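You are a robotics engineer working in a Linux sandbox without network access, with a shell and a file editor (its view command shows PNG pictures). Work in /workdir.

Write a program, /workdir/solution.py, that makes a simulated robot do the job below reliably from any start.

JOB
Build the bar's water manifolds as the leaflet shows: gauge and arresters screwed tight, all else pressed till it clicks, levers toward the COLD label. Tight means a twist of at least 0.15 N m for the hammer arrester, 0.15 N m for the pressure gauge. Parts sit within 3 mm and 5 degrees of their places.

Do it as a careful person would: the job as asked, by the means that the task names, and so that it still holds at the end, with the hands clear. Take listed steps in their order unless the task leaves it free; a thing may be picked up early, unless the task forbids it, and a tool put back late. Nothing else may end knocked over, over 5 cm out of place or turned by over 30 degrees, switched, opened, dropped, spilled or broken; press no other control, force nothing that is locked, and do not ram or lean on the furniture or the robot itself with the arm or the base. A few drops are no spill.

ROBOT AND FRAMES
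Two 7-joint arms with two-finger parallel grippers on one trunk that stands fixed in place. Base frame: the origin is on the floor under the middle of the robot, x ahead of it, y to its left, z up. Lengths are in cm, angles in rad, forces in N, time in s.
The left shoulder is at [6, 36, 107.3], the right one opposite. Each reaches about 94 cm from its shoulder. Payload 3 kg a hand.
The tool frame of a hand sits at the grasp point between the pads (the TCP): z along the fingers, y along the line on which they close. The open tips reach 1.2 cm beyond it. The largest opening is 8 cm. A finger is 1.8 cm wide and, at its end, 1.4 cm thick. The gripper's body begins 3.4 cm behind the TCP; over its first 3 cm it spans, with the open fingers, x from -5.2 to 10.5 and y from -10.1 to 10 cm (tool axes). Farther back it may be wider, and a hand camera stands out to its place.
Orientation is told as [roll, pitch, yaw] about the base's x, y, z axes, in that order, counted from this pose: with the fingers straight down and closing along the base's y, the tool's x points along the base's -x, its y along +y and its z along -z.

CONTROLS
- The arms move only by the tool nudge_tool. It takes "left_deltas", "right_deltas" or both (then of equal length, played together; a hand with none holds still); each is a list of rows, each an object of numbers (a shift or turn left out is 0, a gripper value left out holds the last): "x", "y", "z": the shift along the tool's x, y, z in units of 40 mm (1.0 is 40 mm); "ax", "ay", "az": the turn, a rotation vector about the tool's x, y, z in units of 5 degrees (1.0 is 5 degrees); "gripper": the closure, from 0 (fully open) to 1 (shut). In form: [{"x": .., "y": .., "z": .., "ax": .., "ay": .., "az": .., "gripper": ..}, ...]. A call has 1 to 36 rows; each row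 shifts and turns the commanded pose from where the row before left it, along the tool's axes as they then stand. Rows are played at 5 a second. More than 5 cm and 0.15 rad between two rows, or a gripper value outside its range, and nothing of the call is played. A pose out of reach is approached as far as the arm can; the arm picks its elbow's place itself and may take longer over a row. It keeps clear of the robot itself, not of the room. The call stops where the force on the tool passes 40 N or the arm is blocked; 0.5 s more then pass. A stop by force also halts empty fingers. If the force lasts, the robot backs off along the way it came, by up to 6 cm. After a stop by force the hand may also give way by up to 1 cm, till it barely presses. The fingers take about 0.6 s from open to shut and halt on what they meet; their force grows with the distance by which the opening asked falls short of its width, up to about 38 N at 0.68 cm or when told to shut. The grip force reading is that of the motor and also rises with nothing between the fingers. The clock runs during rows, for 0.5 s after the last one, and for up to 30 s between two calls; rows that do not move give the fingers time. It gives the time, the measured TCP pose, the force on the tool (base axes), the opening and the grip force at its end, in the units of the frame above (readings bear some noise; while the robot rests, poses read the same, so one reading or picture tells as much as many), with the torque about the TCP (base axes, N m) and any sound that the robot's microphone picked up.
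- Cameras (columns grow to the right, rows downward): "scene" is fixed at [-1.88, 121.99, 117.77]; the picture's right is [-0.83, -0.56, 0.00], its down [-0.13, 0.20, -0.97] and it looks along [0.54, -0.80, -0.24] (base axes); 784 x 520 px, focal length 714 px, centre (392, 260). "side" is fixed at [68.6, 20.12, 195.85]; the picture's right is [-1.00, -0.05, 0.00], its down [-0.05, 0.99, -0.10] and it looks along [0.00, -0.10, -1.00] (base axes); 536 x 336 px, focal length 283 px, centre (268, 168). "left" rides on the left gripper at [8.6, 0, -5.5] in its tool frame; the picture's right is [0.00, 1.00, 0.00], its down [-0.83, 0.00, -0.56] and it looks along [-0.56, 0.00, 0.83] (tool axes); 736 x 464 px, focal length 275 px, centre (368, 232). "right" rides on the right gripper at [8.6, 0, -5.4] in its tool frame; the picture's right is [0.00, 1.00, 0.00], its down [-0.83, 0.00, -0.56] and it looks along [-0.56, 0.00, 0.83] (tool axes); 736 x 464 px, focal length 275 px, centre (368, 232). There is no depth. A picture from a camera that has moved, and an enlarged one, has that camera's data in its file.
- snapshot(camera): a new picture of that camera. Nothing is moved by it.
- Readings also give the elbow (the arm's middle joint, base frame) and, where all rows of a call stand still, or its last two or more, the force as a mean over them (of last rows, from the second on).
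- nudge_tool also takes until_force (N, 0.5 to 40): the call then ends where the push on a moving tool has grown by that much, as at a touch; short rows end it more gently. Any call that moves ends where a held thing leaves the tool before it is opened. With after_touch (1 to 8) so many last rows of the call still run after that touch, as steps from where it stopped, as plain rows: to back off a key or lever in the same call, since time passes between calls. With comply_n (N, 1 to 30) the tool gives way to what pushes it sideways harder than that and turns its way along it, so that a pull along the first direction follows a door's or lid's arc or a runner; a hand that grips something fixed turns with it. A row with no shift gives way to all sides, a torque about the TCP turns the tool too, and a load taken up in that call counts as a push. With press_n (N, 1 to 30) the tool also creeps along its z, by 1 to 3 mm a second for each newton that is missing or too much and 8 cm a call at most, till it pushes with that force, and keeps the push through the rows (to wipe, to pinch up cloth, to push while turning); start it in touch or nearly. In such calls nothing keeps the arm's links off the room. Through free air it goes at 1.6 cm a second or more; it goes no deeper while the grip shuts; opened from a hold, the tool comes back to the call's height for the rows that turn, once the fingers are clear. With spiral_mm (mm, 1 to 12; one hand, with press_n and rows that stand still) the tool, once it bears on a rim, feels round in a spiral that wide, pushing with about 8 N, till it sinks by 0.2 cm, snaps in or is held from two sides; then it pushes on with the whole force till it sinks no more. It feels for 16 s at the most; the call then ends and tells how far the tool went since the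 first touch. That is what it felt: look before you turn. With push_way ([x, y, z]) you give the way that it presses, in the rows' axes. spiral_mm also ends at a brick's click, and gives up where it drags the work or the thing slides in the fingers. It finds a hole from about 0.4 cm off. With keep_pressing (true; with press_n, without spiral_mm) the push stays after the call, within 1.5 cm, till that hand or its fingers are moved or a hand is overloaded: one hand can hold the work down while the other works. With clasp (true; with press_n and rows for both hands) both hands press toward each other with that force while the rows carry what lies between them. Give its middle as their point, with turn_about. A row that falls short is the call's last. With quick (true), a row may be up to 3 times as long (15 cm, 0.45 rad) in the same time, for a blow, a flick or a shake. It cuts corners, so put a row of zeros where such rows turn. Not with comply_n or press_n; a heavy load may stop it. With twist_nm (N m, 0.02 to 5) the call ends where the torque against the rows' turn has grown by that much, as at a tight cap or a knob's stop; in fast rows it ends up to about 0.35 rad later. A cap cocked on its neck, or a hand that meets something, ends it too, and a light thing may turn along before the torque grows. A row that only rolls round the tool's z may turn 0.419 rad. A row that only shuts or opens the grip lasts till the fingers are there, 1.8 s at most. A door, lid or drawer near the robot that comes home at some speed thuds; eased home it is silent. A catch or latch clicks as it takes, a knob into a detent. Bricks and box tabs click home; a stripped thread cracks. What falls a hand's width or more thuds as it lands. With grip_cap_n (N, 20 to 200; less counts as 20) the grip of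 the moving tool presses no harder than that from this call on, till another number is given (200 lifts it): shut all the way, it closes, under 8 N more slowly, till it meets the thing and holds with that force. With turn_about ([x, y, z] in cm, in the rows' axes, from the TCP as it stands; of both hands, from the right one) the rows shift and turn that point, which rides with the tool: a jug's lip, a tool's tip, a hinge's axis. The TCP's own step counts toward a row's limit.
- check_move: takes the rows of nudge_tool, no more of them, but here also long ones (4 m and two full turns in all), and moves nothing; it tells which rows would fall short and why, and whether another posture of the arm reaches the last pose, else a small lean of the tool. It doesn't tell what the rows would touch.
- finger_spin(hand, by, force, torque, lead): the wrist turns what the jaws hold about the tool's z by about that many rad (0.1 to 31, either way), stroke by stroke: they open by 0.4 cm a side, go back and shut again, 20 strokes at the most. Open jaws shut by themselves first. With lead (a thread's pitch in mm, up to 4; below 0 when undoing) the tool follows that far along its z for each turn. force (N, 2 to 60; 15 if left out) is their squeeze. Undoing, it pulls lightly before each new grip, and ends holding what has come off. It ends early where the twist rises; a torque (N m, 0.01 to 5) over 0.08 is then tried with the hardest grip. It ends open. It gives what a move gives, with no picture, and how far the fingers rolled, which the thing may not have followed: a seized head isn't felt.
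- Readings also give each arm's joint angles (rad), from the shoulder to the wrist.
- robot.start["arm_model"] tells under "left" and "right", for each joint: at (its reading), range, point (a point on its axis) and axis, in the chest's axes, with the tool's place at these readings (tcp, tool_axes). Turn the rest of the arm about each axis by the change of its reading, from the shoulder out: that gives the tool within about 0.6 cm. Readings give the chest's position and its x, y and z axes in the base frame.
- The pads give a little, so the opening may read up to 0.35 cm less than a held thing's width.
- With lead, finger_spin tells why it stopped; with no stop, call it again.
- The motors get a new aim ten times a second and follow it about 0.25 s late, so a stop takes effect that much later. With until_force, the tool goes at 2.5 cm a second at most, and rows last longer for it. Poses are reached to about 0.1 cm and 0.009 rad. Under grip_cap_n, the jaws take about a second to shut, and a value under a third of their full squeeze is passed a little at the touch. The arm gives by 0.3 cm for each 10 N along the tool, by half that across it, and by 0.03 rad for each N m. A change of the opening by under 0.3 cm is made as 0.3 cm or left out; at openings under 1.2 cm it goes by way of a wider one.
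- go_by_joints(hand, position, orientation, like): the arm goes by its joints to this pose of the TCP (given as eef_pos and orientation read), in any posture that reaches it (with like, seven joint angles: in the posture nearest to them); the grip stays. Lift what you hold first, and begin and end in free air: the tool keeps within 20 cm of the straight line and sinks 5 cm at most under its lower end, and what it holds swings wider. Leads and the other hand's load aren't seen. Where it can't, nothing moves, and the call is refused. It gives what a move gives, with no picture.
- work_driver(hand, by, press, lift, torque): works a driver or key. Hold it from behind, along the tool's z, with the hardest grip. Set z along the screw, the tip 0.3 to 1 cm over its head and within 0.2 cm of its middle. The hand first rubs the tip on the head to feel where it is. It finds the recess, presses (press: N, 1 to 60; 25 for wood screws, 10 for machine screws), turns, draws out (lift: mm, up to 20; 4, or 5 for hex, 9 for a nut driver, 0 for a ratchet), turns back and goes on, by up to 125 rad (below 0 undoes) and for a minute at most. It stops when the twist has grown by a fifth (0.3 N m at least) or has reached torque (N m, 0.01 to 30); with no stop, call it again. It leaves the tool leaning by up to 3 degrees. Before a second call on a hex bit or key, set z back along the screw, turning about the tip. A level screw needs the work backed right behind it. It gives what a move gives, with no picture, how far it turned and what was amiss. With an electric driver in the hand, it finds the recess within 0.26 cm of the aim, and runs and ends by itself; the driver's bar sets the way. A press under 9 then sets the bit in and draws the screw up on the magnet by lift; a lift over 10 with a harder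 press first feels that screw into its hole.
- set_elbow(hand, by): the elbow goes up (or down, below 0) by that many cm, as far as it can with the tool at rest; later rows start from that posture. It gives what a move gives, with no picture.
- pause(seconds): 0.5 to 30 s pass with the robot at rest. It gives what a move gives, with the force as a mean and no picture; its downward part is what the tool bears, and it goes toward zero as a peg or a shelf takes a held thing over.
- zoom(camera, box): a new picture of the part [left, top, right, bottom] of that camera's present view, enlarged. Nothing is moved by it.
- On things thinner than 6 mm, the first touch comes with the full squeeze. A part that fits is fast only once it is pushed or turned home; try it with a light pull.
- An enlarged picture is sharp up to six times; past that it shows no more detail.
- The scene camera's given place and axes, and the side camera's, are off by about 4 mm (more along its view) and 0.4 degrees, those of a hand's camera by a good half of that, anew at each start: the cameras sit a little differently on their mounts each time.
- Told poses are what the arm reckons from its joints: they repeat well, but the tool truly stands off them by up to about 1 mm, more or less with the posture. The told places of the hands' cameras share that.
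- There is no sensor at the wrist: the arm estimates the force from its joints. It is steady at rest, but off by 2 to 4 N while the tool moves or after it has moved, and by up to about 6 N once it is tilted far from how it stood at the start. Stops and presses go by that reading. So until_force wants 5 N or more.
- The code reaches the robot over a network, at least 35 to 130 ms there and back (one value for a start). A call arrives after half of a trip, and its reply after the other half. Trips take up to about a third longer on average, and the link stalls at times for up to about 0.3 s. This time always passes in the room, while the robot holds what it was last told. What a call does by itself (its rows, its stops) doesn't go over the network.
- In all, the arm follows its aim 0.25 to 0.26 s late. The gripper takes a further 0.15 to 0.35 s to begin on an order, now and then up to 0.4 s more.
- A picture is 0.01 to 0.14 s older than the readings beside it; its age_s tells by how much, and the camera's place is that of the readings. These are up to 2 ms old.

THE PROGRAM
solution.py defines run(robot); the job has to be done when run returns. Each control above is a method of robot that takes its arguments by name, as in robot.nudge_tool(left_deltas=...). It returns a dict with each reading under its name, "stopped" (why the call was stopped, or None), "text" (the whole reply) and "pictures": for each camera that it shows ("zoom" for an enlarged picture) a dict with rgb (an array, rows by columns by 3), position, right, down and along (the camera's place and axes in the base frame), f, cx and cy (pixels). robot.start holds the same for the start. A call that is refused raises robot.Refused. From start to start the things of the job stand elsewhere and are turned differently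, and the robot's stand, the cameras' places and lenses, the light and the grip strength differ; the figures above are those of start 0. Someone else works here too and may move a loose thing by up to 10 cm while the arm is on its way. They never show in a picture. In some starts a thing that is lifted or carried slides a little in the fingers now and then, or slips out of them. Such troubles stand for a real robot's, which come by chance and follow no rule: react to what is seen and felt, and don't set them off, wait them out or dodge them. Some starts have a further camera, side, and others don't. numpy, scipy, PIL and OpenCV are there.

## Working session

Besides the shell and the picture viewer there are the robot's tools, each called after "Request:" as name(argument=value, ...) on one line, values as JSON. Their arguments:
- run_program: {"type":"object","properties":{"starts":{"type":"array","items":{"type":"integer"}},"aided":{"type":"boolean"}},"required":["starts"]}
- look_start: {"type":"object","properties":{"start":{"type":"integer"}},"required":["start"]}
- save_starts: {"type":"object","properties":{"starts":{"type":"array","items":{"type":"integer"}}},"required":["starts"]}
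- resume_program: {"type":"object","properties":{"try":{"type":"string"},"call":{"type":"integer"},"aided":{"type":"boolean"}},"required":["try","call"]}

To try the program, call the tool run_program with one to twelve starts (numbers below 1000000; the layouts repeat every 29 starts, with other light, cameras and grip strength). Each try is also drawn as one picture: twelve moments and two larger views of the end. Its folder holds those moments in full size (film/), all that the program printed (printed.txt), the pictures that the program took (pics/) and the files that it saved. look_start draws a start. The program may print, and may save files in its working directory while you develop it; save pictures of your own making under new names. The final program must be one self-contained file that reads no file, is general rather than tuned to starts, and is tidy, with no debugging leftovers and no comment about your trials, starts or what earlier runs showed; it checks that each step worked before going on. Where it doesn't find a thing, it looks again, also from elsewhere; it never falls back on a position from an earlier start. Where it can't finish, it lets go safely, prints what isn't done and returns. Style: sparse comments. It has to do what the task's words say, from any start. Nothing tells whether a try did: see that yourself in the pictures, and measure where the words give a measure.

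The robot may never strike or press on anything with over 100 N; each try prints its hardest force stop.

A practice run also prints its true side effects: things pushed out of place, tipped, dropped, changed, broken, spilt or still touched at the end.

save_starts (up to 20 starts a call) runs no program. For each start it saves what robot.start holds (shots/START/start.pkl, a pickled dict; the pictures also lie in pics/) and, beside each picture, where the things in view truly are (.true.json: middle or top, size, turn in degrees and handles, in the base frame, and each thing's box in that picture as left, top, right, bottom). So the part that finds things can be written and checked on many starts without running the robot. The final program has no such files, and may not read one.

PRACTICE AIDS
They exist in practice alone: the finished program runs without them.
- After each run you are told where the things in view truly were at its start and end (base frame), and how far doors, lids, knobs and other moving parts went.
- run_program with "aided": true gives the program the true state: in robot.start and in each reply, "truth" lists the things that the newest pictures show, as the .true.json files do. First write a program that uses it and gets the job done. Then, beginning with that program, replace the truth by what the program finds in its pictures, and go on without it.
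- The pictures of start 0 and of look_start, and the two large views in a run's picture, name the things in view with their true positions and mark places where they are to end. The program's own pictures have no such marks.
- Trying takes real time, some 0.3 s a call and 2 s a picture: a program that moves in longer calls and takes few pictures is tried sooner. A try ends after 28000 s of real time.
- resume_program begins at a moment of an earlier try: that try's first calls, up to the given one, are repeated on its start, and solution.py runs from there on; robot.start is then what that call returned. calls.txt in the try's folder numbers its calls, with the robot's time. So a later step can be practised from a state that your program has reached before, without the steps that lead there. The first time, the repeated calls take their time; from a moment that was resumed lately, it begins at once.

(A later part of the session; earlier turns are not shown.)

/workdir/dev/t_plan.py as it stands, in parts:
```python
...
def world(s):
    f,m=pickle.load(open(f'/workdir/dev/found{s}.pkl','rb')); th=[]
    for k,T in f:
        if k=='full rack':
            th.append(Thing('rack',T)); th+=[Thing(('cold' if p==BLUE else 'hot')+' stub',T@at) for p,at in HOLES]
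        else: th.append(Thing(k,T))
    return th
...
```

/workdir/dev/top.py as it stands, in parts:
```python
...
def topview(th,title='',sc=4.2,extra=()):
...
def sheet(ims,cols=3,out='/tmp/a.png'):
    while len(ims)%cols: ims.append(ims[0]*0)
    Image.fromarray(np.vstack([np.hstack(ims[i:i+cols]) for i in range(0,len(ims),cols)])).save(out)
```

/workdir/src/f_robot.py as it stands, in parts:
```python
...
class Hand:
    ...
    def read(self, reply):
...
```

Request:
run_program(starts=[8,13,19,23,24,25,26,27,28], aided=true)

```text
start 8: the program ran to its end; ended at 79 s after 31 calls; force stops 0; side effects: none; picture: runs/024_start8/film.png
truly, at the start (base frame, cm): manifold board middle [73.2, 14.9, 75.3], turned -86.0 degrees; hot manifold middle [65.5, 58.3, 75.8], turned 95.0 degrees; hot valve middle [90.7, 44.0, 75.1], turned 48.0 degrees; pipe stub middle [87.6, -15.7, 79.0], turned -115.0 degrees; hot valve middle [80.3, 52.1, 75.1], turned 17.0 degrees; pipe stub middle [79.7, -18.6, 79.0], turned -115.0 degrees; hot valve middle [54.4, 52.5, 75.1], turned -62.0 degrees; pipe stub middle [82.6, -26.6, 79.0], turned -115.0 degrees; hammer arrester middle [60.0, -1.0, 75.3], turned 90.0 degrees; cold manifold middle [51.7, 9.8, 77.3], turned -81.0 degrees; cold valve middle [55.7, 67.5, 75.1], turned 64.0 degrees; pipe stub middle [82.2, -13.1, 79.0], turned -115.0 degrees; cold valve middle [75.1, 42.3, 75.1], turned -136.0 degrees; pipe stub middle [85.1, -21.1, 79.0], turned -115.0 degrees; cold valve middle [52.2, 44.9, 75.1], turned -90.0 degrees; pipe stub middle [77.2, -24.1, 79.0], turned -115.0 degrees
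truly, at the end (base frame, cm): manifold board middle [73.2, 14.9, 75.3], turned -86.0 degrees; hot manifold middle [65.5, 58.3, 75.8], turned 95.0 degrees; hot valve middle [90.7, 44.0, 75.1], turned 48.0 degrees; pipe stub middle [87.6, -15.7, 79.0], turned -115.0 degrees; hot valve middle [80.3, 52.1, 75.1], turned 17.0 degrees; pipe stub middle [79.7, -18.6, 79.0], turned -115.0 degrees; hot valve middle [54.4, 52.5, 75.1], turned -62.0 degrees; pipe stub middle [82.6, -26.6, 79.0], turned -115.0 degrees; hammer arrester middle [60.0, -1.0, 75.3], turned 90.0 degrees; cold manifold middle [51.7, 9.8, 77.3], turned -81.0 degrees; cold valve middle [55.7, 67.5, 75.1], turned 64.0 degrees; pipe stub middle [82.2, -13.1, 79.0], turned -115.0 degrees; cold valve middle [75.1, 42.3, 75.1], turned -136.0 degrees; pipe stub middle [85.1, -21.1, 79.0], turned -115.0 degrees; cold valve middle [52.2, 44.9, 75.1], turned -90.0 degrees; pipe stub middle [77.2, -24.1, 79.0], turned -115.0 degrees
29: survey only
29: Not fitted: 2 x arrester, 1 x gauge, 1 x cold manifold, 3 x cold valve, 3 x cold stub, 1 x hot manifold, 3 x hot valve, 3 x hot stub
calls 29 clock 74 real 75 cpu 16

start 13: the program ran to its end; ended at 81 s after 33 calls; force stops 0; side effects: none; picture: runs/024_start13/film.png
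truly, at the start (base frame, cm): manifold board middle [72.6, 4.2, 75.3], turned -95.0 degrees; hot manifold middle [73.9, 38.6, 75.8], turned -105.0 degrees; hot valve middle [58.3, 29.1, 75.1], turned 129.0 degrees; pipe stub middle [82.8, -19.3, 79.0], turned -91.0 degrees; hot valve middle [61.7, 49.5, 75.1], turned -2.0 degrees; pipe stub middle [76.7, -25.3, 79.0], turned -91.0 degrees; hot valve middle [49.8, 19.2, 75.1], turned 62.0 degrees; pipe stub middle [82.7, -31.3, 79.0], turned -91.0 degrees; hammer arrester middle [65.7, -21.4, 75.3], turned -128.0 degrees; cold manifold middle [55.2, -11.7, 77.3], turned -86.0 degrees; cold valve middle [52.4, 38.2, 75.1], turned 139.0 degrees; pipe stub middle [76.8, -19.3, 79.0], turned -91.0 degrees; cold valve middle [56.3, 9.9, 75.1], turned -94.0 degrees; pipe stub middle [82.7, -25.3, 79.0], turned -91.0 degrees; cold valve middle [86.2, 27.6, 75.1], turned 82.0 degrees; pipe stub middle [76.7, -31.3, 79.0], turned -91.0 degrees
truly, at the end (base frame, cm): manifold board middle [72.6, 4.2, 75.3], turned -95.0 degrees; hot manifold middle [73.9, 38.6, 75.8], turned -105.0 degrees; hot valve middle [58.3, 29.1, 75.1], turned 129.0 degrees; pipe stub middle [82.8, -19.3, 79.0], turned -91.0 degrees; hot valve middle [61.7, 49.5, 75.1], turned -2.0 degrees; pipe stub middle [76.7, -25.3, 79.0], turned -91.0 degrees; hot valve middle [49.8, 19.2, 75.1], turned 62.0 degrees; pipe stub middle [82.7, -31.3, 79.0], turned -91.0 degrees; hammer arrester middle [65.7, -21.4, 75.3], turned -128.0 degrees; cold manifold middle [55.2, -11.7, 77.3], turned -86.0 degrees; cold valve middle [52.4, 38.2, 75.1], turned 139.0 degrees; pipe stub middle [76.8, -19.3, 79.0], turned -91.0 degrees; cold valve middle [56.3, 9.9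, 75.1], turned -94.0 degrees; pipe stub middle [82.7, -25.3, 79.0], turned -91.0 degrees; cold valve middle [86.2, 27.6, 75.1], turned 82.0 degrees; pipe stub middle [76.7, -31.3, 79.0], turned -91.0 degrees
31: survey only
31: Not fitted: 2 x arrester, 1 x gauge, 1 x cold manifold, 3 x cold valve, 3 x cold stub, 1 x hot manifold, 3 x hot valve, 3 x hot stub
calls 31 clock 75 real 88 cpu 17

start 19: the program ran to its end; ended at 84 s after 33 calls; force stops 0; side effects: none; picture: runs/024_start19/film.png
truly, at the start (base frame, cm): manifold board middle [69.4, 5.8, 75.3], turned -90.0 degrees; hot manifold middle [80.4, 50.7, 75.8], turned -140.0 degrees; hot valve middle [84.8, -2.5, 75.1], turned -24.0 degrees; pipe stub middle [83.6, -25.7, 79.0], turned -109.0 degrees; hot valve middle [52.4, 20.2, 75.1], turned -142.0 degrees; pipe stub middle [75.9, -29.3, 79.0], turned -109.0 degrees; hot valve middle [61.9, 32.8, 75.1], turned -100.0 degrees; pipe stub middle [79.6, -37.0, 79.0], turned -109.0 degrees; hammer arrester middle [62.6, -42.5, 75.3], turned 24.0 degrees; cold manifold middle [55.6, -2.5, 77.3], turned 93.0 degrees; cold valve middle [52.3, 41.3, 75.1], turned 95.0 degrees; pipe stub middle [77.9, -23.7, 79.0], turned -109.0 degrees; cold valve middle [61.1, 55.6, 75.1], turned 15.0 degrees; pipe stub middle [81.6, -31.3, 79.0], turned -109.0 degrees; cold valve middle [77.9, 35.5, 75.1], turned -84.0 degrees; pipe stub middle [73.9, -35.0, 79.0], turned -109.0 degrees
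truly, at the end (base frame, cm): manifold board middle [69.4, 5.8, 75.3], turned -90.0 degrees; hot manifold middle [80.4, 50.7, 75.8], turned -140.0 degrees; hot valve middle [84.8, -2.5, 75.1], turned -24.0 degrees; pipe stub middle [83.6, -25.7, 79.0], turned -109.0 degrees; hot valve middle [52.4, 20.2, 75.1], turned -142.0 degrees; pipe stub middle [75.9, -29.3, 79.0], turned -109.0 degrees; hot valve middle [61.9, 32.8, 75.1], turned -100.0 degrees; pipe stub middle [79.6, -37.0, 79.0], turned -109.0 degrees; hammer arrester middle [62.6, -42.5, 75.3], turned 24.0 degrees; cold manifold middle [55.6, -2.5, 77.3], turned 93.0 degrees; cold valve middle [52.3, 41.3, 75.1], turned 95.0 degrees; pipe stub middle [77.9, -23.7, 79.0], turned -109.0 degrees; cold valve middle [61.1, 55.6, 75.1], turned 15.0 degrees; pipe stub middle [81.6, -31.3, 79.0], turned -109.0 degrees; cold valve middle [77.9, 35.5, 75.1], turned -84.0 degrees; pipe stub middle [73.9, -35.0, 79.0], turned -109.0 degrees
31: survey only
31: Not fitted: 2 x arrester, 1 x gauge, 1 x cold manifold, 3 x cold valve, 3 x cold stub, 1 x hot manifold, 3 x hot valve, 3 x hot stub
calls 31 clock 78 real 86 cpu 17

start 23: the program ran to its end; ended at 83 s after 33 calls; force stops 0; side effects: none; picture: runs/024_start23/film.png
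truly, at the start (base frame, cm): manifold board middle [67.4, 7.3, 75.3], turned -96.0 degrees; hot manifold middle [76.2, 49.7, 75.8], turned 112.0 degrees; hot valve middle [85.2, 17.3, 75.1], turned -63.0 degrees; pipe stub middle [80.2, -17.5, 79.0], turned -100.0 degrees; hot valve middle [86.9, 42.1, 75.1], turned -46.0 degrees; pipe stub middle [73.3, -22.4, 79.0], turned -100.0 degrees; hot valve middle [63.9, 56.9, 75.1], turned 78.0 degrees; pipe stub middle [78.2, -29.3, 79.0], turned -100.0 degrees; hammer arrester middle [60.8, -31.8, 75.3], turned 1.0 degrees; cold manifold middle [51.6, 12.1, 77.3], turned -97.0 degrees; cold valve middle [54.1, 47.7, 75.1], turned -115.0 degrees; pipe stub middle [74.3, -16.5, 79.0], turned -100.0 degrees; cold valve middle [68.4, 34.5, 75.1], turned 59.0 degrees; pipe stub middle [79.2, -23.4, 79.0], turned -100.0 degrees; cold valve middle [57.6, 38.4, 75.1], turned 76.0 degrees; pipe stub middle [72.3, -28.3, 79.0], turned -100.0 degrees
truly, at the end (base frame, cm): manifold board middle [67.4, 7.3, 75.3], turned -96.0 degrees; hot manifold middle [76.2, 49.7, 75.8], turned 112.0 degrees; hot valve middle [85.2, 17.3, 75.1], turned -63.0 degrees; pipe stub middle [80.2, -17.5, 79.0], turned -100.0 degrees; hot valve middle [86.9, 42.1, 75.1], turned -46.0 degrees; pipe stub middle [73.3, -22.4, 79.0], turned -100.0 degrees; hot valve middle [63.9, 56.9, 75.1], turned 78.0 degrees; pipe stub middle [78.2, -29.3, 79.0], turned -100.0 degrees; hammer arrester middle [60.8, -31.8, 75.3], turned 1.0 degrees; cold manifold middle [51.6, 12.1, 77.3], turned -97.0 degrees; cold valve middle [54.1, 47.7, 75.1], turned -115.0 degrees; pipe stub middle [74.3, -16.5, 79.0], turned -100.0 degrees; cold valve middle [68.4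, 34.5, 75.1], turned 59.0 degrees; pipe stub middle [79.2, -23.4, 79.0], turned -100.0 degrees; cold valve middle [57.6, 38.4, 75.1], turned 76.0 degrees; pipe stub middle [72.3, -28.3, 79.0], turned -100.0 degrees
31: survey only
31: Not fitted: 2 x arrester, 1 x gauge, 1 x cold manifold, 3 x cold valve, 3 x cold stub, 1 x hot manifold, 3 x hot valve, 3 x hot stub
calls 31 clock 77 real 86 cpu 16

start 24: the program ran to its end; ended at 87 s after 33 calls; force stops 0; side effects: none; picture: runs/024_start24/film.png
truly, at the start (base frame, cm): manifold board middle [67.6, -2.5, 75.3], turned -85.0 degrees; hot manifold middle [85.1, 40.5, 75.8], turned -98.0 degrees; hot valve middle [54.3, 45.9, 75.1], turned 107.0 degrees; pipe stub middle [78.3, -26.9, 79.0], turned -71.0 degrees; hot valve middle [53.0, 25.4, 75.1], turned -109.0 degrees; pipe stub middle [74.5, -34.5, 79.0], turned -71.0 degrees; hot valve middle [71.6, 43.8, 75.1], turned -65.0 degrees; pipe stub middle [82.1, -38.3, 79.0], turned -71.0 degrees; hammer arrester middle [51.1, -33.6, 75.3], turned 3.0 degrees; cold manifold middle [52.6, -0.3, 77.3], turned -86.0 degrees; cold valve middle [62.0, 32.9, 75.1], turned -56.0 degrees; pipe stub middle [72.6, -28.8, 79.0], turned -71.0 degrees; cold valve middle [48.8, 19.7, 75.1], turned 57.0 degrees; pipe stub middle [80.2, -32.6, 79.0], turned -71.0 degrees; cold valve middle [77.0, 24.0, 75.1], turned -87.0 degrees; pipe stub middle [76.4, -40.2, 79.0], turned -71.0 degrees
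truly, at the end (base frame, cm): manifold board middle [67.6, -2.5, 75.3], turned -85.0 degrees; hot manifold middle [85.1, 40.5, 75.8], turned -98.0 degrees; hot valve middle [54.3, 45.9, 75.1], turned 107.0 degrees; pipe stub middle [78.3, -26.9, 79.0], turned -71.0 degrees; hot valve middle [53.0, 25.4, 75.1], turned -109.0 degrees; pipe stub middle [74.5, -34.5, 79.0], turned -71.0 degrees; hot valve middle [71.6, 43.8, 75.1], turned -65.0 degrees; pipe stub middle [82.1, -38.3, 79.0], turned -71.0 degrees; hammer arrester middle [51.1, -33.6, 75.3], turned 3.0 degrees; cold manifold middle [52.6, -0.3, 77.3], turned -86.0 degrees; cold valve middle [62.0, 32.9, 75.1], turned -56.0 degrees; pipe stub middle [72.6, -28.8, 79.0], turned -71.0 degrees; cold valve middle [48.8, 19.7, 75.1], turned 57.0 degrees; pipe stub middle [80.2, -32.6, 79.0], turned -71.0 degrees; cold valve middle [77.0, 24.0, 75.1], turned -87.0 degrees; pipe stub middle [76.4, -40.2, 79.0], turned -71.0 degrees
31: survey only
31: Not fitted: 2 x arrester, 1 x gauge, 1 x cold manifold, 3 x cold valve, 3 x cold stub, 1 x hot manifold, 3 x hot valve, 3 x hot stub
calls 31 clock 81 real 87 cpu 17

start 25: the program ran to its end; ended at 84 s after 33 calls; force stops 0; side effects: none; picture: runs/024_start25/film.png
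truly, at the start (base frame, cm): manifold board middle [66.2, 12.4, 75.3], turned -90.0 degrees; hot manifold middle [79.0, 43.8, 75.8], turned -152.0 degrees; hot valve middle [86.2, 14.6, 75.1], turned -138.0 degrees; pipe stub middle [75.1, -12.2, 79.0], turned -80.0 degrees; hot valve middle [47.8, 18.3, 75.1], turned -15.0 degrees; pipe stub middle [70.3, -19.1, 79.0], turned -80.0 degrees; hot valve middle [55.5, 36.4, 75.1], turned 148.0 degrees; pipe stub middle [77.2, -24.0, 79.0], turned -80.0 degrees; hammer arrester middle [68.5, -39.4, 75.3], turned -20.0 degrees; cold manifold middle [53.9, 10.9, 77.3], turned -91.0 degrees; cold valve middle [85.4, 27.0, 75.1], turned -53.0 degrees; pipe stub middle [69.2, -13.2, 79.0], turned -80.0 degrees; cold valve middle [56.6, 43.1, 75.1], turned -36.0 degrees; pipe stub middle [76.2, -18.1, 79.0], turned -80.0 degrees; cold valve middle [59.6, 59.0, 75.1], turned -40.0 degrees; pipe stub middle [71.3, -25.0, 79.0], turned -80.0 degrees
truly, at the end (base frame, cm): manifold board middle [66.2, 12.4, 75.3], turned -90.0 degrees; hot manifold middle [79.0, 43.8, 75.8], turned -152.0 degrees; hot valve middle [86.2, 14.6, 75.1], turned -138.0 degrees; pipe stub middle [75.1, -12.2, 79.0], turned -80.0 degrees; hot valve middle [47.8, 18.3, 75.1], turned -15.0 degrees; pipe stub middle [70.3, -19.1, 79.0], turned -80.0 degrees; hot valve middle [55.5, 36.4, 75.1], turned 148.0 degrees; pipe stub middle [77.2, -24.0, 79.0], turned -80.0 degrees; hammer arrester middle [68.5, -39.4, 75.3], turned -20.0 degrees; cold manifold middle [53.9, 10.9, 77.3], turned -91.0 degrees; cold valve middle [85.4, 27.0, 75.1], turned -53.0 degrees; pipe stub middle [69.2, -13.2, 79.0], turned -80.0 degrees; cold valve middle [56.6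, 43.1, 75.1], turned -36.0 degrees; pipe stub middle [76.2, -18.1, 79.0], turned -80.0 degrees; cold valve middle [59.6, 59.0, 75.1], turned -40.0 degrees; pipe stub middle [71.3, -25.0, 79.0], turned -80.0 degrees
31: survey only
31: Not fitted: 2 x arrester, 1 x gauge, 1 x cold manifold, 3 x cold valve, 3 x cold stub, 1 x hot manifold, 3 x hot valve, 3 x hot stub
calls 31 clock 78 real 90 cpu 16

start 26: the program ran to its end; ended at 87 s after 32 calls; force stops 0; side effects: none; picture: runs/024_start26/film.png
truly, at the start (base frame, cm): manifold board middle [74.8, 14.8, 75.3], turned -96.0 degrees; hot manifold middle [89.5, 44.3, 75.8], turned -6.0 degrees; hot valve middle [76.1, 56.8, 75.1], turned 6.0 degrees; pipe stub middle [74.0, -9.8, 79.0], turned -79.0 degrees; hot valve middle [59.5, 47.6, 75.1], turned -64.0 degrees; pipe stub middle [69.2, -16.8, 79.0], turned -79.0 degrees; hot valve middle [65.2, 62.2, 75.1], turned -108.0 degrees; pipe stub middle [76.3, -21.6, 79.0], turned -79.0 degrees; hammer arrester middle [57.1, -21.1, 75.3], turned -156.0 degrees; cold manifold middle [54.4, 25.2, 77.3], turned 74.0 degrees; cold valve middle [66.4, 55.2, 75.1], turned -93.0 degrees; pipe stub middle [68.1, -10.9, 79.0], turned -79.0 degrees; cold valve middle [57.8, 57.1, 75.1], turned 3.0 degrees; pipe stub middle [75.1, -15.7, 79.0], turned -79.0 degrees; cold valve middle [67.1, 38.1, 75.1], turned -76.0 degrees; pipe stub middle [70.4, -22.7, 79.0], turned -79.0 degrees
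truly, at the end (base frame, cm): manifold board middle [74.8, 14.8, 75.3], turned -96.0 degrees; hot manifold middle [89.5, 44.3, 75.8], turned -6.0 degrees; hot valve middle [76.1, 56.8, 75.1], turned 6.0 degrees; pipe stub middle [74.0, -9.8, 79.0], turned -79.0 degrees; hot valve middle [59.5, 47.6, 75.1], turned -64.0 degrees; pipe stub middle [69.2, -16.8, 79.0], turned -79.0 degrees; hot valve middle [65.2, 62.2, 75.1], turned -108.0 degrees; pipe stub middle [76.3, -21.6, 79.0], turned -79.0 degrees; hammer arrester middle [57.1, -21.1, 75.3], turned -156.0 degrees; cold manifold middle [54.4, 25.2, 77.3], turned 74.0 degrees; cold valve middle [66.4, 55.2, 75.1], turned -93.0 degrees; pipe stub middle [68.1, -10.9, 79.0], turned -79.0 degrees; cold valve middle [57.8, 57.1, 75.1], turned 3.0 degrees; pipe stub middle [75.1, -15.7, 79.0], turned -79.0 degrees; cold valve middle [67.1, 38.1, 75.1], turned -76.0 degrees; pipe stub middle [70.4, -22.7, 79.0], turned -79.0 degrees
30: survey only
30: Not fitted: 2 x arrester, 1 x gauge, 1 x cold manifold, 3 x cold valve, 3 x cold stub, 1 x hot manifold, 3 x hot valve, 3 x hot stub
calls 30 clock 81 real 86 cpu 16

start 27: the program ran to its end; ended at 85 s after 33 calls; force stops 0; side effects: none; picture: runs/024_start27/film.png
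truly, at the start (base frame, cm): manifold board middle [70.0, -5.0, 75.3], turned -90.0 degrees; hot manifold middle [85.4, 28.3, 75.8], turned -15.0 degrees; hot valve middle [48.6, 8.0, 75.1], turned 80.0 degrees; pipe stub middle [77.2, -34.9, 79.0], turned -85.0 degrees; hot valve middle [55.4, 29.3, 75.1], turned 168.0 degrees; pipe stub middle [71.8, -41.4, 79.0], turned -85.0 degrees; hot valve middle [69.8, 27.5, 75.1], turned -6.0 degrees; pipe stub middle [78.3, -46.8, 79.0], turned -85.0 degrees; hammer arrester middle [54.4, -17.8, 75.3], turned 169.0 degrees; cold manifold middle [56.1, 3.4, 77.3], turned 92.0 degrees; cold valve middle [84.0, 5.2, 75.1], turned -89.0 degrees; pipe stub middle [71.2, -35.4, 79.0], turned -85.0 degrees; cold valve middle [71.6, 40.4, 75.1], turned -18.0 degrees; pipe stub middle [77.8, -40.8, 79.0], turned -85.0 degrees; cold valve middle [65.1, 18.6, 75.1], turned 5.0 degrees; pipe stub middle [72.3, -47.3, 79.0], turned -85.0 degrees
truly, at the end (base frame, cm): manifold board middle [70.0, -5.0, 75.3], turned -90.0 degrees; hot manifold middle [85.4, 28.3, 75.8], turned -15.0 degrees; hot valve middle [48.6, 8.0, 75.1], turned 80.0 degrees; pipe stub middle [77.2, -34.9, 79.0], turned -85.0 degrees; hot valve middle [55.4, 29.3, 75.1], turned 168.0 degrees; pipe stub middle [71.8, -41.4, 79.0], turned -85.0 degrees; hot valve middle [69.8, 27.5, 75.1], turned -6.0 degrees; pipe stub middle [78.3, -46.8, 79.0], turned -85.0 degrees; hammer arrester middle [54.4, -17.8, 75.3], turned 169.0 degrees; cold manifold middle [56.1, 3.4, 77.3], turned 92.0 degrees; cold valve middle [84.0, 5.2, 75.1], turned -89.0 degrees; pipe stub middle [71.2, -35.4, 79.0], turned -85.0 degrees; cold valve middle [71.6, 40.4, 75.1],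 turned -18.0 degrees; pipe stub middle [77.8, -40.8, 79.0], turned -85.0 degrees; cold valve middle [65.1, 18.6, 75.1], turned 5.0 degrees; pipe stub middle [72.3, -47.3, 79.0], turned -85.0 degrees
31: survey only
31: Not fitted: 2 x arrester, 1 x gauge, 1 x cold manifold, 3 x cold valve, 3 x cold stub, 1 x hot manifold, 3 x hot valve, 3 x hot stub
calls 31 clock 79 real 90 cpu 17

start 28: the program ran to its end; ended at 83 s after 33 calls; force stops 0; side effects: none; picture: runs/024_start28/film.png
truly, at the start (base frame, cm): manifold board middle [75.9, 2.8, 75.3], turned -87.0 degrees; hot manifold middle [68.5, 47.5, 75.8], turned 115.0 degrees; hot valve middle [52.4, 29.5, 75.1], turned 20.0 degrees; pipe stub middle [77.1, -21.9, 79.0], turned -90.0 degrees; hot valve middle [61.7, 29.1, 75.1], turned -107.0 degrees; pipe stub middle [71.1, -27.9, 79.0], turned -90.0 degrees; hot valve middle [76.5, 29.5, 75.1], turned 79.0 degrees; pipe stub middle [77.1, -33.9, 79.0], turned -90.0 degrees; hammer arrester middle [68.7, -43.2, 75.3], turned 147.0 degrees; cold manifold middle [50.9, 1.6, 77.3], turned -91.0 degrees; cold valve middle [59.3, 19.0, 75.1], turned -143.0 degrees; pipe stub middle [71.1, -21.9, 79.0], turned -90.0 degrees; cold valve middle [61.5, 10.5, 75.1], turned -63.0 degrees; pipe stub middle [77.1, -27.9, 79.0], turned -90.0 degrees; cold valve middle [54.8, 53.5, 75.1], turned -69.0 degrees; pipe stub middle [71.1, -33.9, 79.0], turned -90.0 degrees
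truly, at the end (base frame, cm): manifold board middle [75.9, 2.8, 75.3], turned -87.0 degrees; hot manifold middle [68.5, 47.5, 75.8], turned 115.0 degrees; hot valve middle [52.4, 29.5, 75.1], turned 20.0 degrees; pipe stub middle [77.1, -21.9, 79.0], turned -90.0 degrees; hot valve middle [61.7, 29.1, 75.1], turned -107.0 degrees; pipe stub middle [71.1, -27.9, 79.0], turned -90.0 degrees; hot valve middle [76.5, 29.5, 75.1], turned 79.0 degrees; pipe stub middle [77.1, -33.9, 79.0], turned -90.0 degrees; hammer arrester middle [68.7, -43.2, 75.3], turned 147.0 degrees; cold manifold middle [50.9, 1.6, 77.3], turned -91.0 degrees; cold valve middle [59.3, 19.0, 75.1], turned -143.0 degrees; pipe stub middle [71.1, -21.9, 79.0], turned -90.0 degrees; cold valve middle [61.5, 10.5, 75.1], turned -63.0 degrees; pipe stub middle [77.1, -27.9, 79.0], turned -90.0 degrees; cold valve middle [54.8, 53.5, 75.1], turned -69.0 degrees; pipe stub middle [71.1, -33.9, 79.0], turned -90.0 degrees
31: survey only
31: Not fitted: 2 x arrester, 1 x gauge, 1 x cold manifold, 3 x cold valve, 3 x cold stub, 1 x hot manifold, 3 x hot valve, 3 x hot stub
calls 31 clock 77 real 83 cpu 16
```

```bash
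cd /workdir; rm dev/survey_only; for s in 8 13 19 23 24 25 26 27 28; do cp runs/024_start$s/found.pkl dev/found$s.pkl; grep find runs/024_start$s/log.txt | sed 's/  */ /g' | awk -F'find' '{printf "%s;", $2}' | sed 's/\[\[[^;]*;/;/g' | cut -c1-330; echo; done; (python dev/t_sim.py 0 1 2 3 4 5 6 7 8 9 10 11 12 13 14 > /tmp/s1.txt 2>&1 & python dev/t_sim.py 15 16 17 18 19 20 21 22 23 24 25 26 27 28 > /tmp/s2.txt 2>&1; wait); cat /tmp/s1.txt /tmp/s2.txt | uniq -c | cut -c1-60
```

```text
 leaflet [0.94, 0.64, 0.6, 0.65] ; board [0.86] ; cold manifold [0.88, 0.43, 0.43] ; hot manifold [0.93, 0.44, 0.56, 0.48] ; full rack [0.82, 0.51, 0.45, 0.53] ; gauge [1.0, 0.52, 0.64, 0.6] ; arrester [1.14, 1.11, 0.51, 0.55] ; cold valve [1.06, 1.07, 1.05, 0.32, 0.6, 0.42] ; hot valve [1.07, 1.07, 1.07, 0.49, 0.44] ;

 leaflet [0.9, 0.59, 0.68, 0.62] ; board [0.76] ; cold manifold [0.85, 0.55, 0.53, 0.39] ; hot manifold [0.86, 0.56, 0.51, 0.51] ; full rack [0.84, 0.63, 0.6, 0.58] ; gauge [1.04, 0.64, 0.52, 0.57] ; arrester [1.11, 1.09, 0.49, 0.47, 0.46] ; cold valve [1.07, 1.11, 1.07, 0.57, 0.5, 0.55] ; hot valve [1.03, 1.13, 1.11, 0.66, 0.58

 leaflet [0.95, 0.69, 0.66, 0.56] ; board [0.85] ; cold manifold [0.88, 0.88, 0.49, 0.48] ; hot manifold [0.89, 0.52, 0.67, 0.38] ; full rack [0.83, 0.55, 0.61, 0.51] ; gauge [1.09, 0.61, 0.61, 0.43] ; arrester [1.11, 1.12, 0.48, 0.48, 0.54] ; cold valve [0.99, 1.03, 1.02, 0.49, 0.59, 0.55] ; hot valve [1.12, 1.12, 1.09, 0.57, 0

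 leaflet [1.05, 0.58, 0.7, 0.5] ; board [0.92] ; cold manifold [0.93, 0.48, 0.49] ; hot manifold [0.95, 0.49, 0.46, 0.4] ; full rack [0.74, 0.49, 0.55, 0.45] ; gauge [1.01, 0.59, 0.57, 0.4] ; arrester [0.94, 0.89, 0.49, 0.46, 0.51] ; cold valve [1.01, 1.08, 0.99, 0.58, 0.54] ; hot valve [1.04, 1.02, 1.07, 0.54, 0.45, 0.45] ;

 leaflet [0.91, 0.58, 0.66, 0.63] ; board [0.82] ; cold manifold [0.89, 0.43, 0.42, 0.34] ; hot manifold [0.88, 0.51, 0.52, 0.41] ; full rack [0.77, 0.49, 0.5, 0.53] ; gauge [0.63, 0.9, 0.56, 0.57] ; arrester [1.18, 1.18, 0.52, 0.6, 0.48] ; cold valve [1.08, 1.07, 1.03, 0.57, 0.49, 0.57] ; hot valve [1.06, 1.0, 1.03, 0.55, 0.51,

 leaflet [1.01, 0.69, 0.66, 0.49] ; board [0.79] ; cold manifold [0.86, 0.47, 0.52] ; hot manifold [0.83, 0.51, 0.75, 0.37] ; full rack [0.76, 0.52, 0.48, 0.48] ; gauge [0.95, 0.61, 0.46, 0.45] ; arrester [1.05, 1.11, 0.56, 0.35] ; cold valve [1.07, 1.04, 1.04, 0.57, 0.55, 0.45] ; hot valve [1.09, 1.12, 1.13, 0.57, 0.59, 0.38] ;

 leaflet [0.95, 0.71, 0.54, 0.51] ; board [0.62] ; cold manifold [0.86, 0.44, 0.44, 0.35] ; hot manifold [0.95, 0.52, 0.53, 0.48] ; full rack [0.69, 0.49, 0.49, 0.42] ; gauge [0.96, 0.52, 0.62, 0.61] ; arrester [1.1, 1.01, 0.52, 0.23, 0.45] ; cold valve [1.02, 1.0, 0.99, 0.6, 0.59, 0.55] ; hot valve [1.04, 1.01, 0.91, 0.45, 0.52

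 leaflet [0.83, 0.62, 0.69, 0.74] ; board [0.88] ; cold manifold [0.98, 0.49, 0.49] ; hot manifold [0.95, 0.53, 0.57, 0.43] ; full rack [0.75, 0.52, 0.47, 0.48] ; gauge [0.95, 0.6, 0.59] ; arrester [1.09, 1.12, 0.49, 0.62, 0.38] ; cold valve [1.07, 1.1, 1.04, 0.58, 0.36, 0.47] ; hot valve [1.03, 1.12, 1.12, 0.57, 0.6, 0.49] ;

 leaflet [0.91, 0.52, 0.67, 0.6] ; board [0.69] ; cold manifold [0.89, 0.42, 0.41, 0.31] ; hot manifold [0.76, 0.5, 0.56, 0.5] ; full rack [0.66, 0.41, 0.47, 0.4] ; gauge [0.97, 0.56, 0.56, 0.55] ; arrester [1.1, 1.04, 0.4, 0.46, 0.53] ; cold valve [1.01, 1.07, 0.97, 0.52, 0.52] ; hot valve [1.04, 1.02, 0.97, 0.58, 0.49, 0.51] ;

      1 0 moves 29 16s DONE | l:hm 24>24 lay 11.5, l:hm 42>4
      1 1 moves 27 14s DONE | l:hm 42>48 up 4.4, l:hv 36>54 
      1 2 moves 29 18s DONE | l:hv 24>66 up 5.6, l:hm 42>48 
      1 3 moves 28 17s DONE | r:hv= 30>30 lay 11.6, l:hm 36>
      1 4 moves 29 20s DONE | l:hm 0>0 lay 8.0, l:hm 36>54 u
      1 5 moves 26 14s DONE | l:hm 42>48 up 6.3, l:hm 12>12 
      1 6 moves 28 17s DONE | l:hm 24>66 up 6.6, DRAG [-6.  
     21 no way to go on with arrester or gauge
      1 7 moves 10 26s {'arrester': 1, 'cold valve': 3, 'col
      1 8 moves 29 20s DONE | l:hm 30>60 up 5.3, r:aa 30>30 
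      1 9 moves 73 81s {'arrester': 1, 'cold valve': 3, 'col
      1 10 moves 28 20s DONE | l:cm 12>12 FIT 0.1, l:hm 0>0 
      1 11 moves 28 19s DONE | l:hv 18>18 lay 14.6, DRAG [-1
      1 12 moves 30 24s DONE | l:hm 18>72 up 7.4, r:aa 0>0 l
      1 13 moves 28 15s DONE | l:hm 30>60 up 4.9, l:hm 12>12
     21 no way to go on with arrester or gauge
      1 14 moves 15 31s {'arrester': 1, 'cold valve': 3, 'co
      1 15 moves 29 21s DONE | l:hm 12>12 lay 8.9, l:hm 42>4
      1 16 moves 30 21s DONE | l:hv/ 18>18 lay 10.2, r:cm 12
      1 17 moves 28 14s DONE | r:cm 12>12 FIT 0.5, l:hm 36>5
      1 18 moves 30 19s DONE | l:hm 24>24 lay 10.8, l:hm 30>
      1 19 moves 28 16s DONE | r:hv 30>60 up 5.9, l:hm 30>60
      1 20 moves 30 24s DONE | r:aa/ 50>40 up 10.9, l:hm 48>
     21 no way to go on with cold manifold or hot manifold
      1 21 moves 1 14s {'arrester': 2, 'gauge': 1, 'cold val
      1 22 moves 29 19s DONE | r:aa 50>40 up 10.3, l:hm 24>2
      1 /workdir/dev/t_sim.py:11: RuntimeWarning: invalid va
      1   tag='%s%s%s %.0f>%.0f'%(m.hand.name[0],':'+p.kind[
      1 23 moves 31 18s DONE | l:gg 24>24 up 2.9, l:hm 0>0 l
      1 24 moves 27 15s DONE | l:hm 42>48 up 5.5, r:aa 36>54
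      1 25 moves 27 18s DONE | l:hm 36>54 up 4.3, l:hv 42>48
      1 26 moves 28 16s DONE | l:hm 42>48 up 9.8, l:hm 12>12
      1 27 moves 28 20s DONE | l:cv 18>72 up 5.8, l:hm 48>42
      1 28 moves 29 20s DONE | l:hm 30>60 up 5.7, l:hm 12>12
```

```bash
cd /workdir; cat dev/top.py; grep -hE "^(7|9|14|21) " /tmp/s1.txt /tmp/s2.txt | cut -c1-600
```

```text
COL=np.array([(200,170,120),(190,100,50),(220,190,40),(230,30,30),(40,60,230),(30,30,30),(240,240,240),(120,120,120)],np.uint8)
def topview(th,title='',sc=4.2,extra=()):
    im=np.full((int(75*sc),int(140*sc),3),150,np.uint8)
    def px(P): return np.c_[(70-P[:,1])*sc,(112-P[:,0])*sc].astype(np.int32)
    for sd in (1,-1):
        for r in (80,87): cv2.circle(im,tuple(px(np.array([[6,36*sd]]))[0].tolist()),int(r*sc),(120,120,120),1)
    S=[(apply(t.T,s.v),s.paint) for t in th for s in t.solids]
    for v,p in sorted(S,key=lambda x:x[0][:,2].max()):
        if p!=HIDDEN: cv2.fillConvexPoly(im,cv2.convexHull(px(v)),COL[p].tolist())
    for P in extra:
        for u in px(P): cv2.circle(im,tuple(u.tolist()),1,(0,255,0),-1)
    cv2.putText(im,title,(5,20),0,.7,(0,0,0),2); return im
def sheet(ims,cols=3,out='/tmp/a.png'):
    while len(ims)%cols: ims.append(ims[0]*0)
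    Image.fromarray(np.vstack([np.hstack(ims[i:i+cols]) for i in range(0,len(ims),cols)])).save(out)
7 moves 10 26s {'arrester': 1, 'cold valve': 3, 'cold stub': 3, 'hot valve': 3, 'hot stub': 3} | r:aa/ 25>70 up 9.8, l:hm 30>60 up 6.0, l:cv 0>0 lay 5.9, DRAG [-8.  2.], r:hs 0>0 up 1.5, r:cs 0>0 up 1.7, r:cs 0>0 up 1.8
9 moves 73 81s {'arrester': 1, 'cold valve': 3, 'cold stub': 3, 'hot valve': 3, 'hot stub': 3} | l:cv= 40>40 lay 12.8, l:hm 48>42 up 5.5, l:hm 12>12 FIT 0.4, DRAG [-8. -2.], r:aa~-50 30>60 up 13.3, r:cs 0>0 up 2.7, r:hs 0>0 up 2.5, r:hs 0>0 up 2.5, r:cs 12>12 up 2.9, r:cs 24>24 up 2.4, r:cs 0>0 up 2.6, r:cs 0>0 up 2.6, r:cs 0>0 up 2.6, r:cs 0>0 up 2.6, r:cs 0>0 up 2.6, r:cs 0>0 up 2.6, r:cs 0>0 up 2.6, r:cs 0>0 up 2.6, r:cs 0>0 up 2.6, r:cs 0>0 up 2.6, r:cs 0>0 up 2.6, r:cs 0>0 up 2.6, r:cs 0>0 up 2.6, r:cs 0>0 up 2.6, r:cs 0>0 up 2.6, r:cs 0>0 up 2.6, r:cs 0>0 up 2.6, r:cs 0>0 up 2.6, r:cs 0>
14 moves 15 31s {'arrester': 1, 'cold valve': 3, 'cold stub': 3, 'hot valve': 3, 'hot stub': 3} | r:aa/ 13>13 lay 7.5, l:cv= 30>30 lay 9.3, l:hv= 20>20 lay 7.1, l:hm 15>15 lay 9.8, r:hm 30>60 up 5.3, l:hm 12>12 FIT 0.8, l:hv= 0>0 lay 8.0, DRAG [-12.   2.], r:hs 0>0 up 1.7, r:cs 0>0 up 1.9, r:aa 15>15 lay 10.6, l:aa 24>66 up 5.9, r:hs 0>0 up 2.0
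21 moves 1 14s {'arrester': 2, 'gauge': 1, 'cold valve': 3, 'cold stub': 3, 'hot manifold': 1, 'hot valve': 3, 'hot stub': 3} | 
```

```bash
cd /workdir; cat > /tmp/t3.py <<'E'
exec(open('/workdir/dev/t_plan.py').read().split("if __name__")[0]); exec(open('/workdir/dev/top.py').read())
sheet([topview(world(int(s)),s) for s in sys.argv[1:]],3)
E
python /tmp/t3.py 7 9 14 21 20 22
```

```text
(no output)
```

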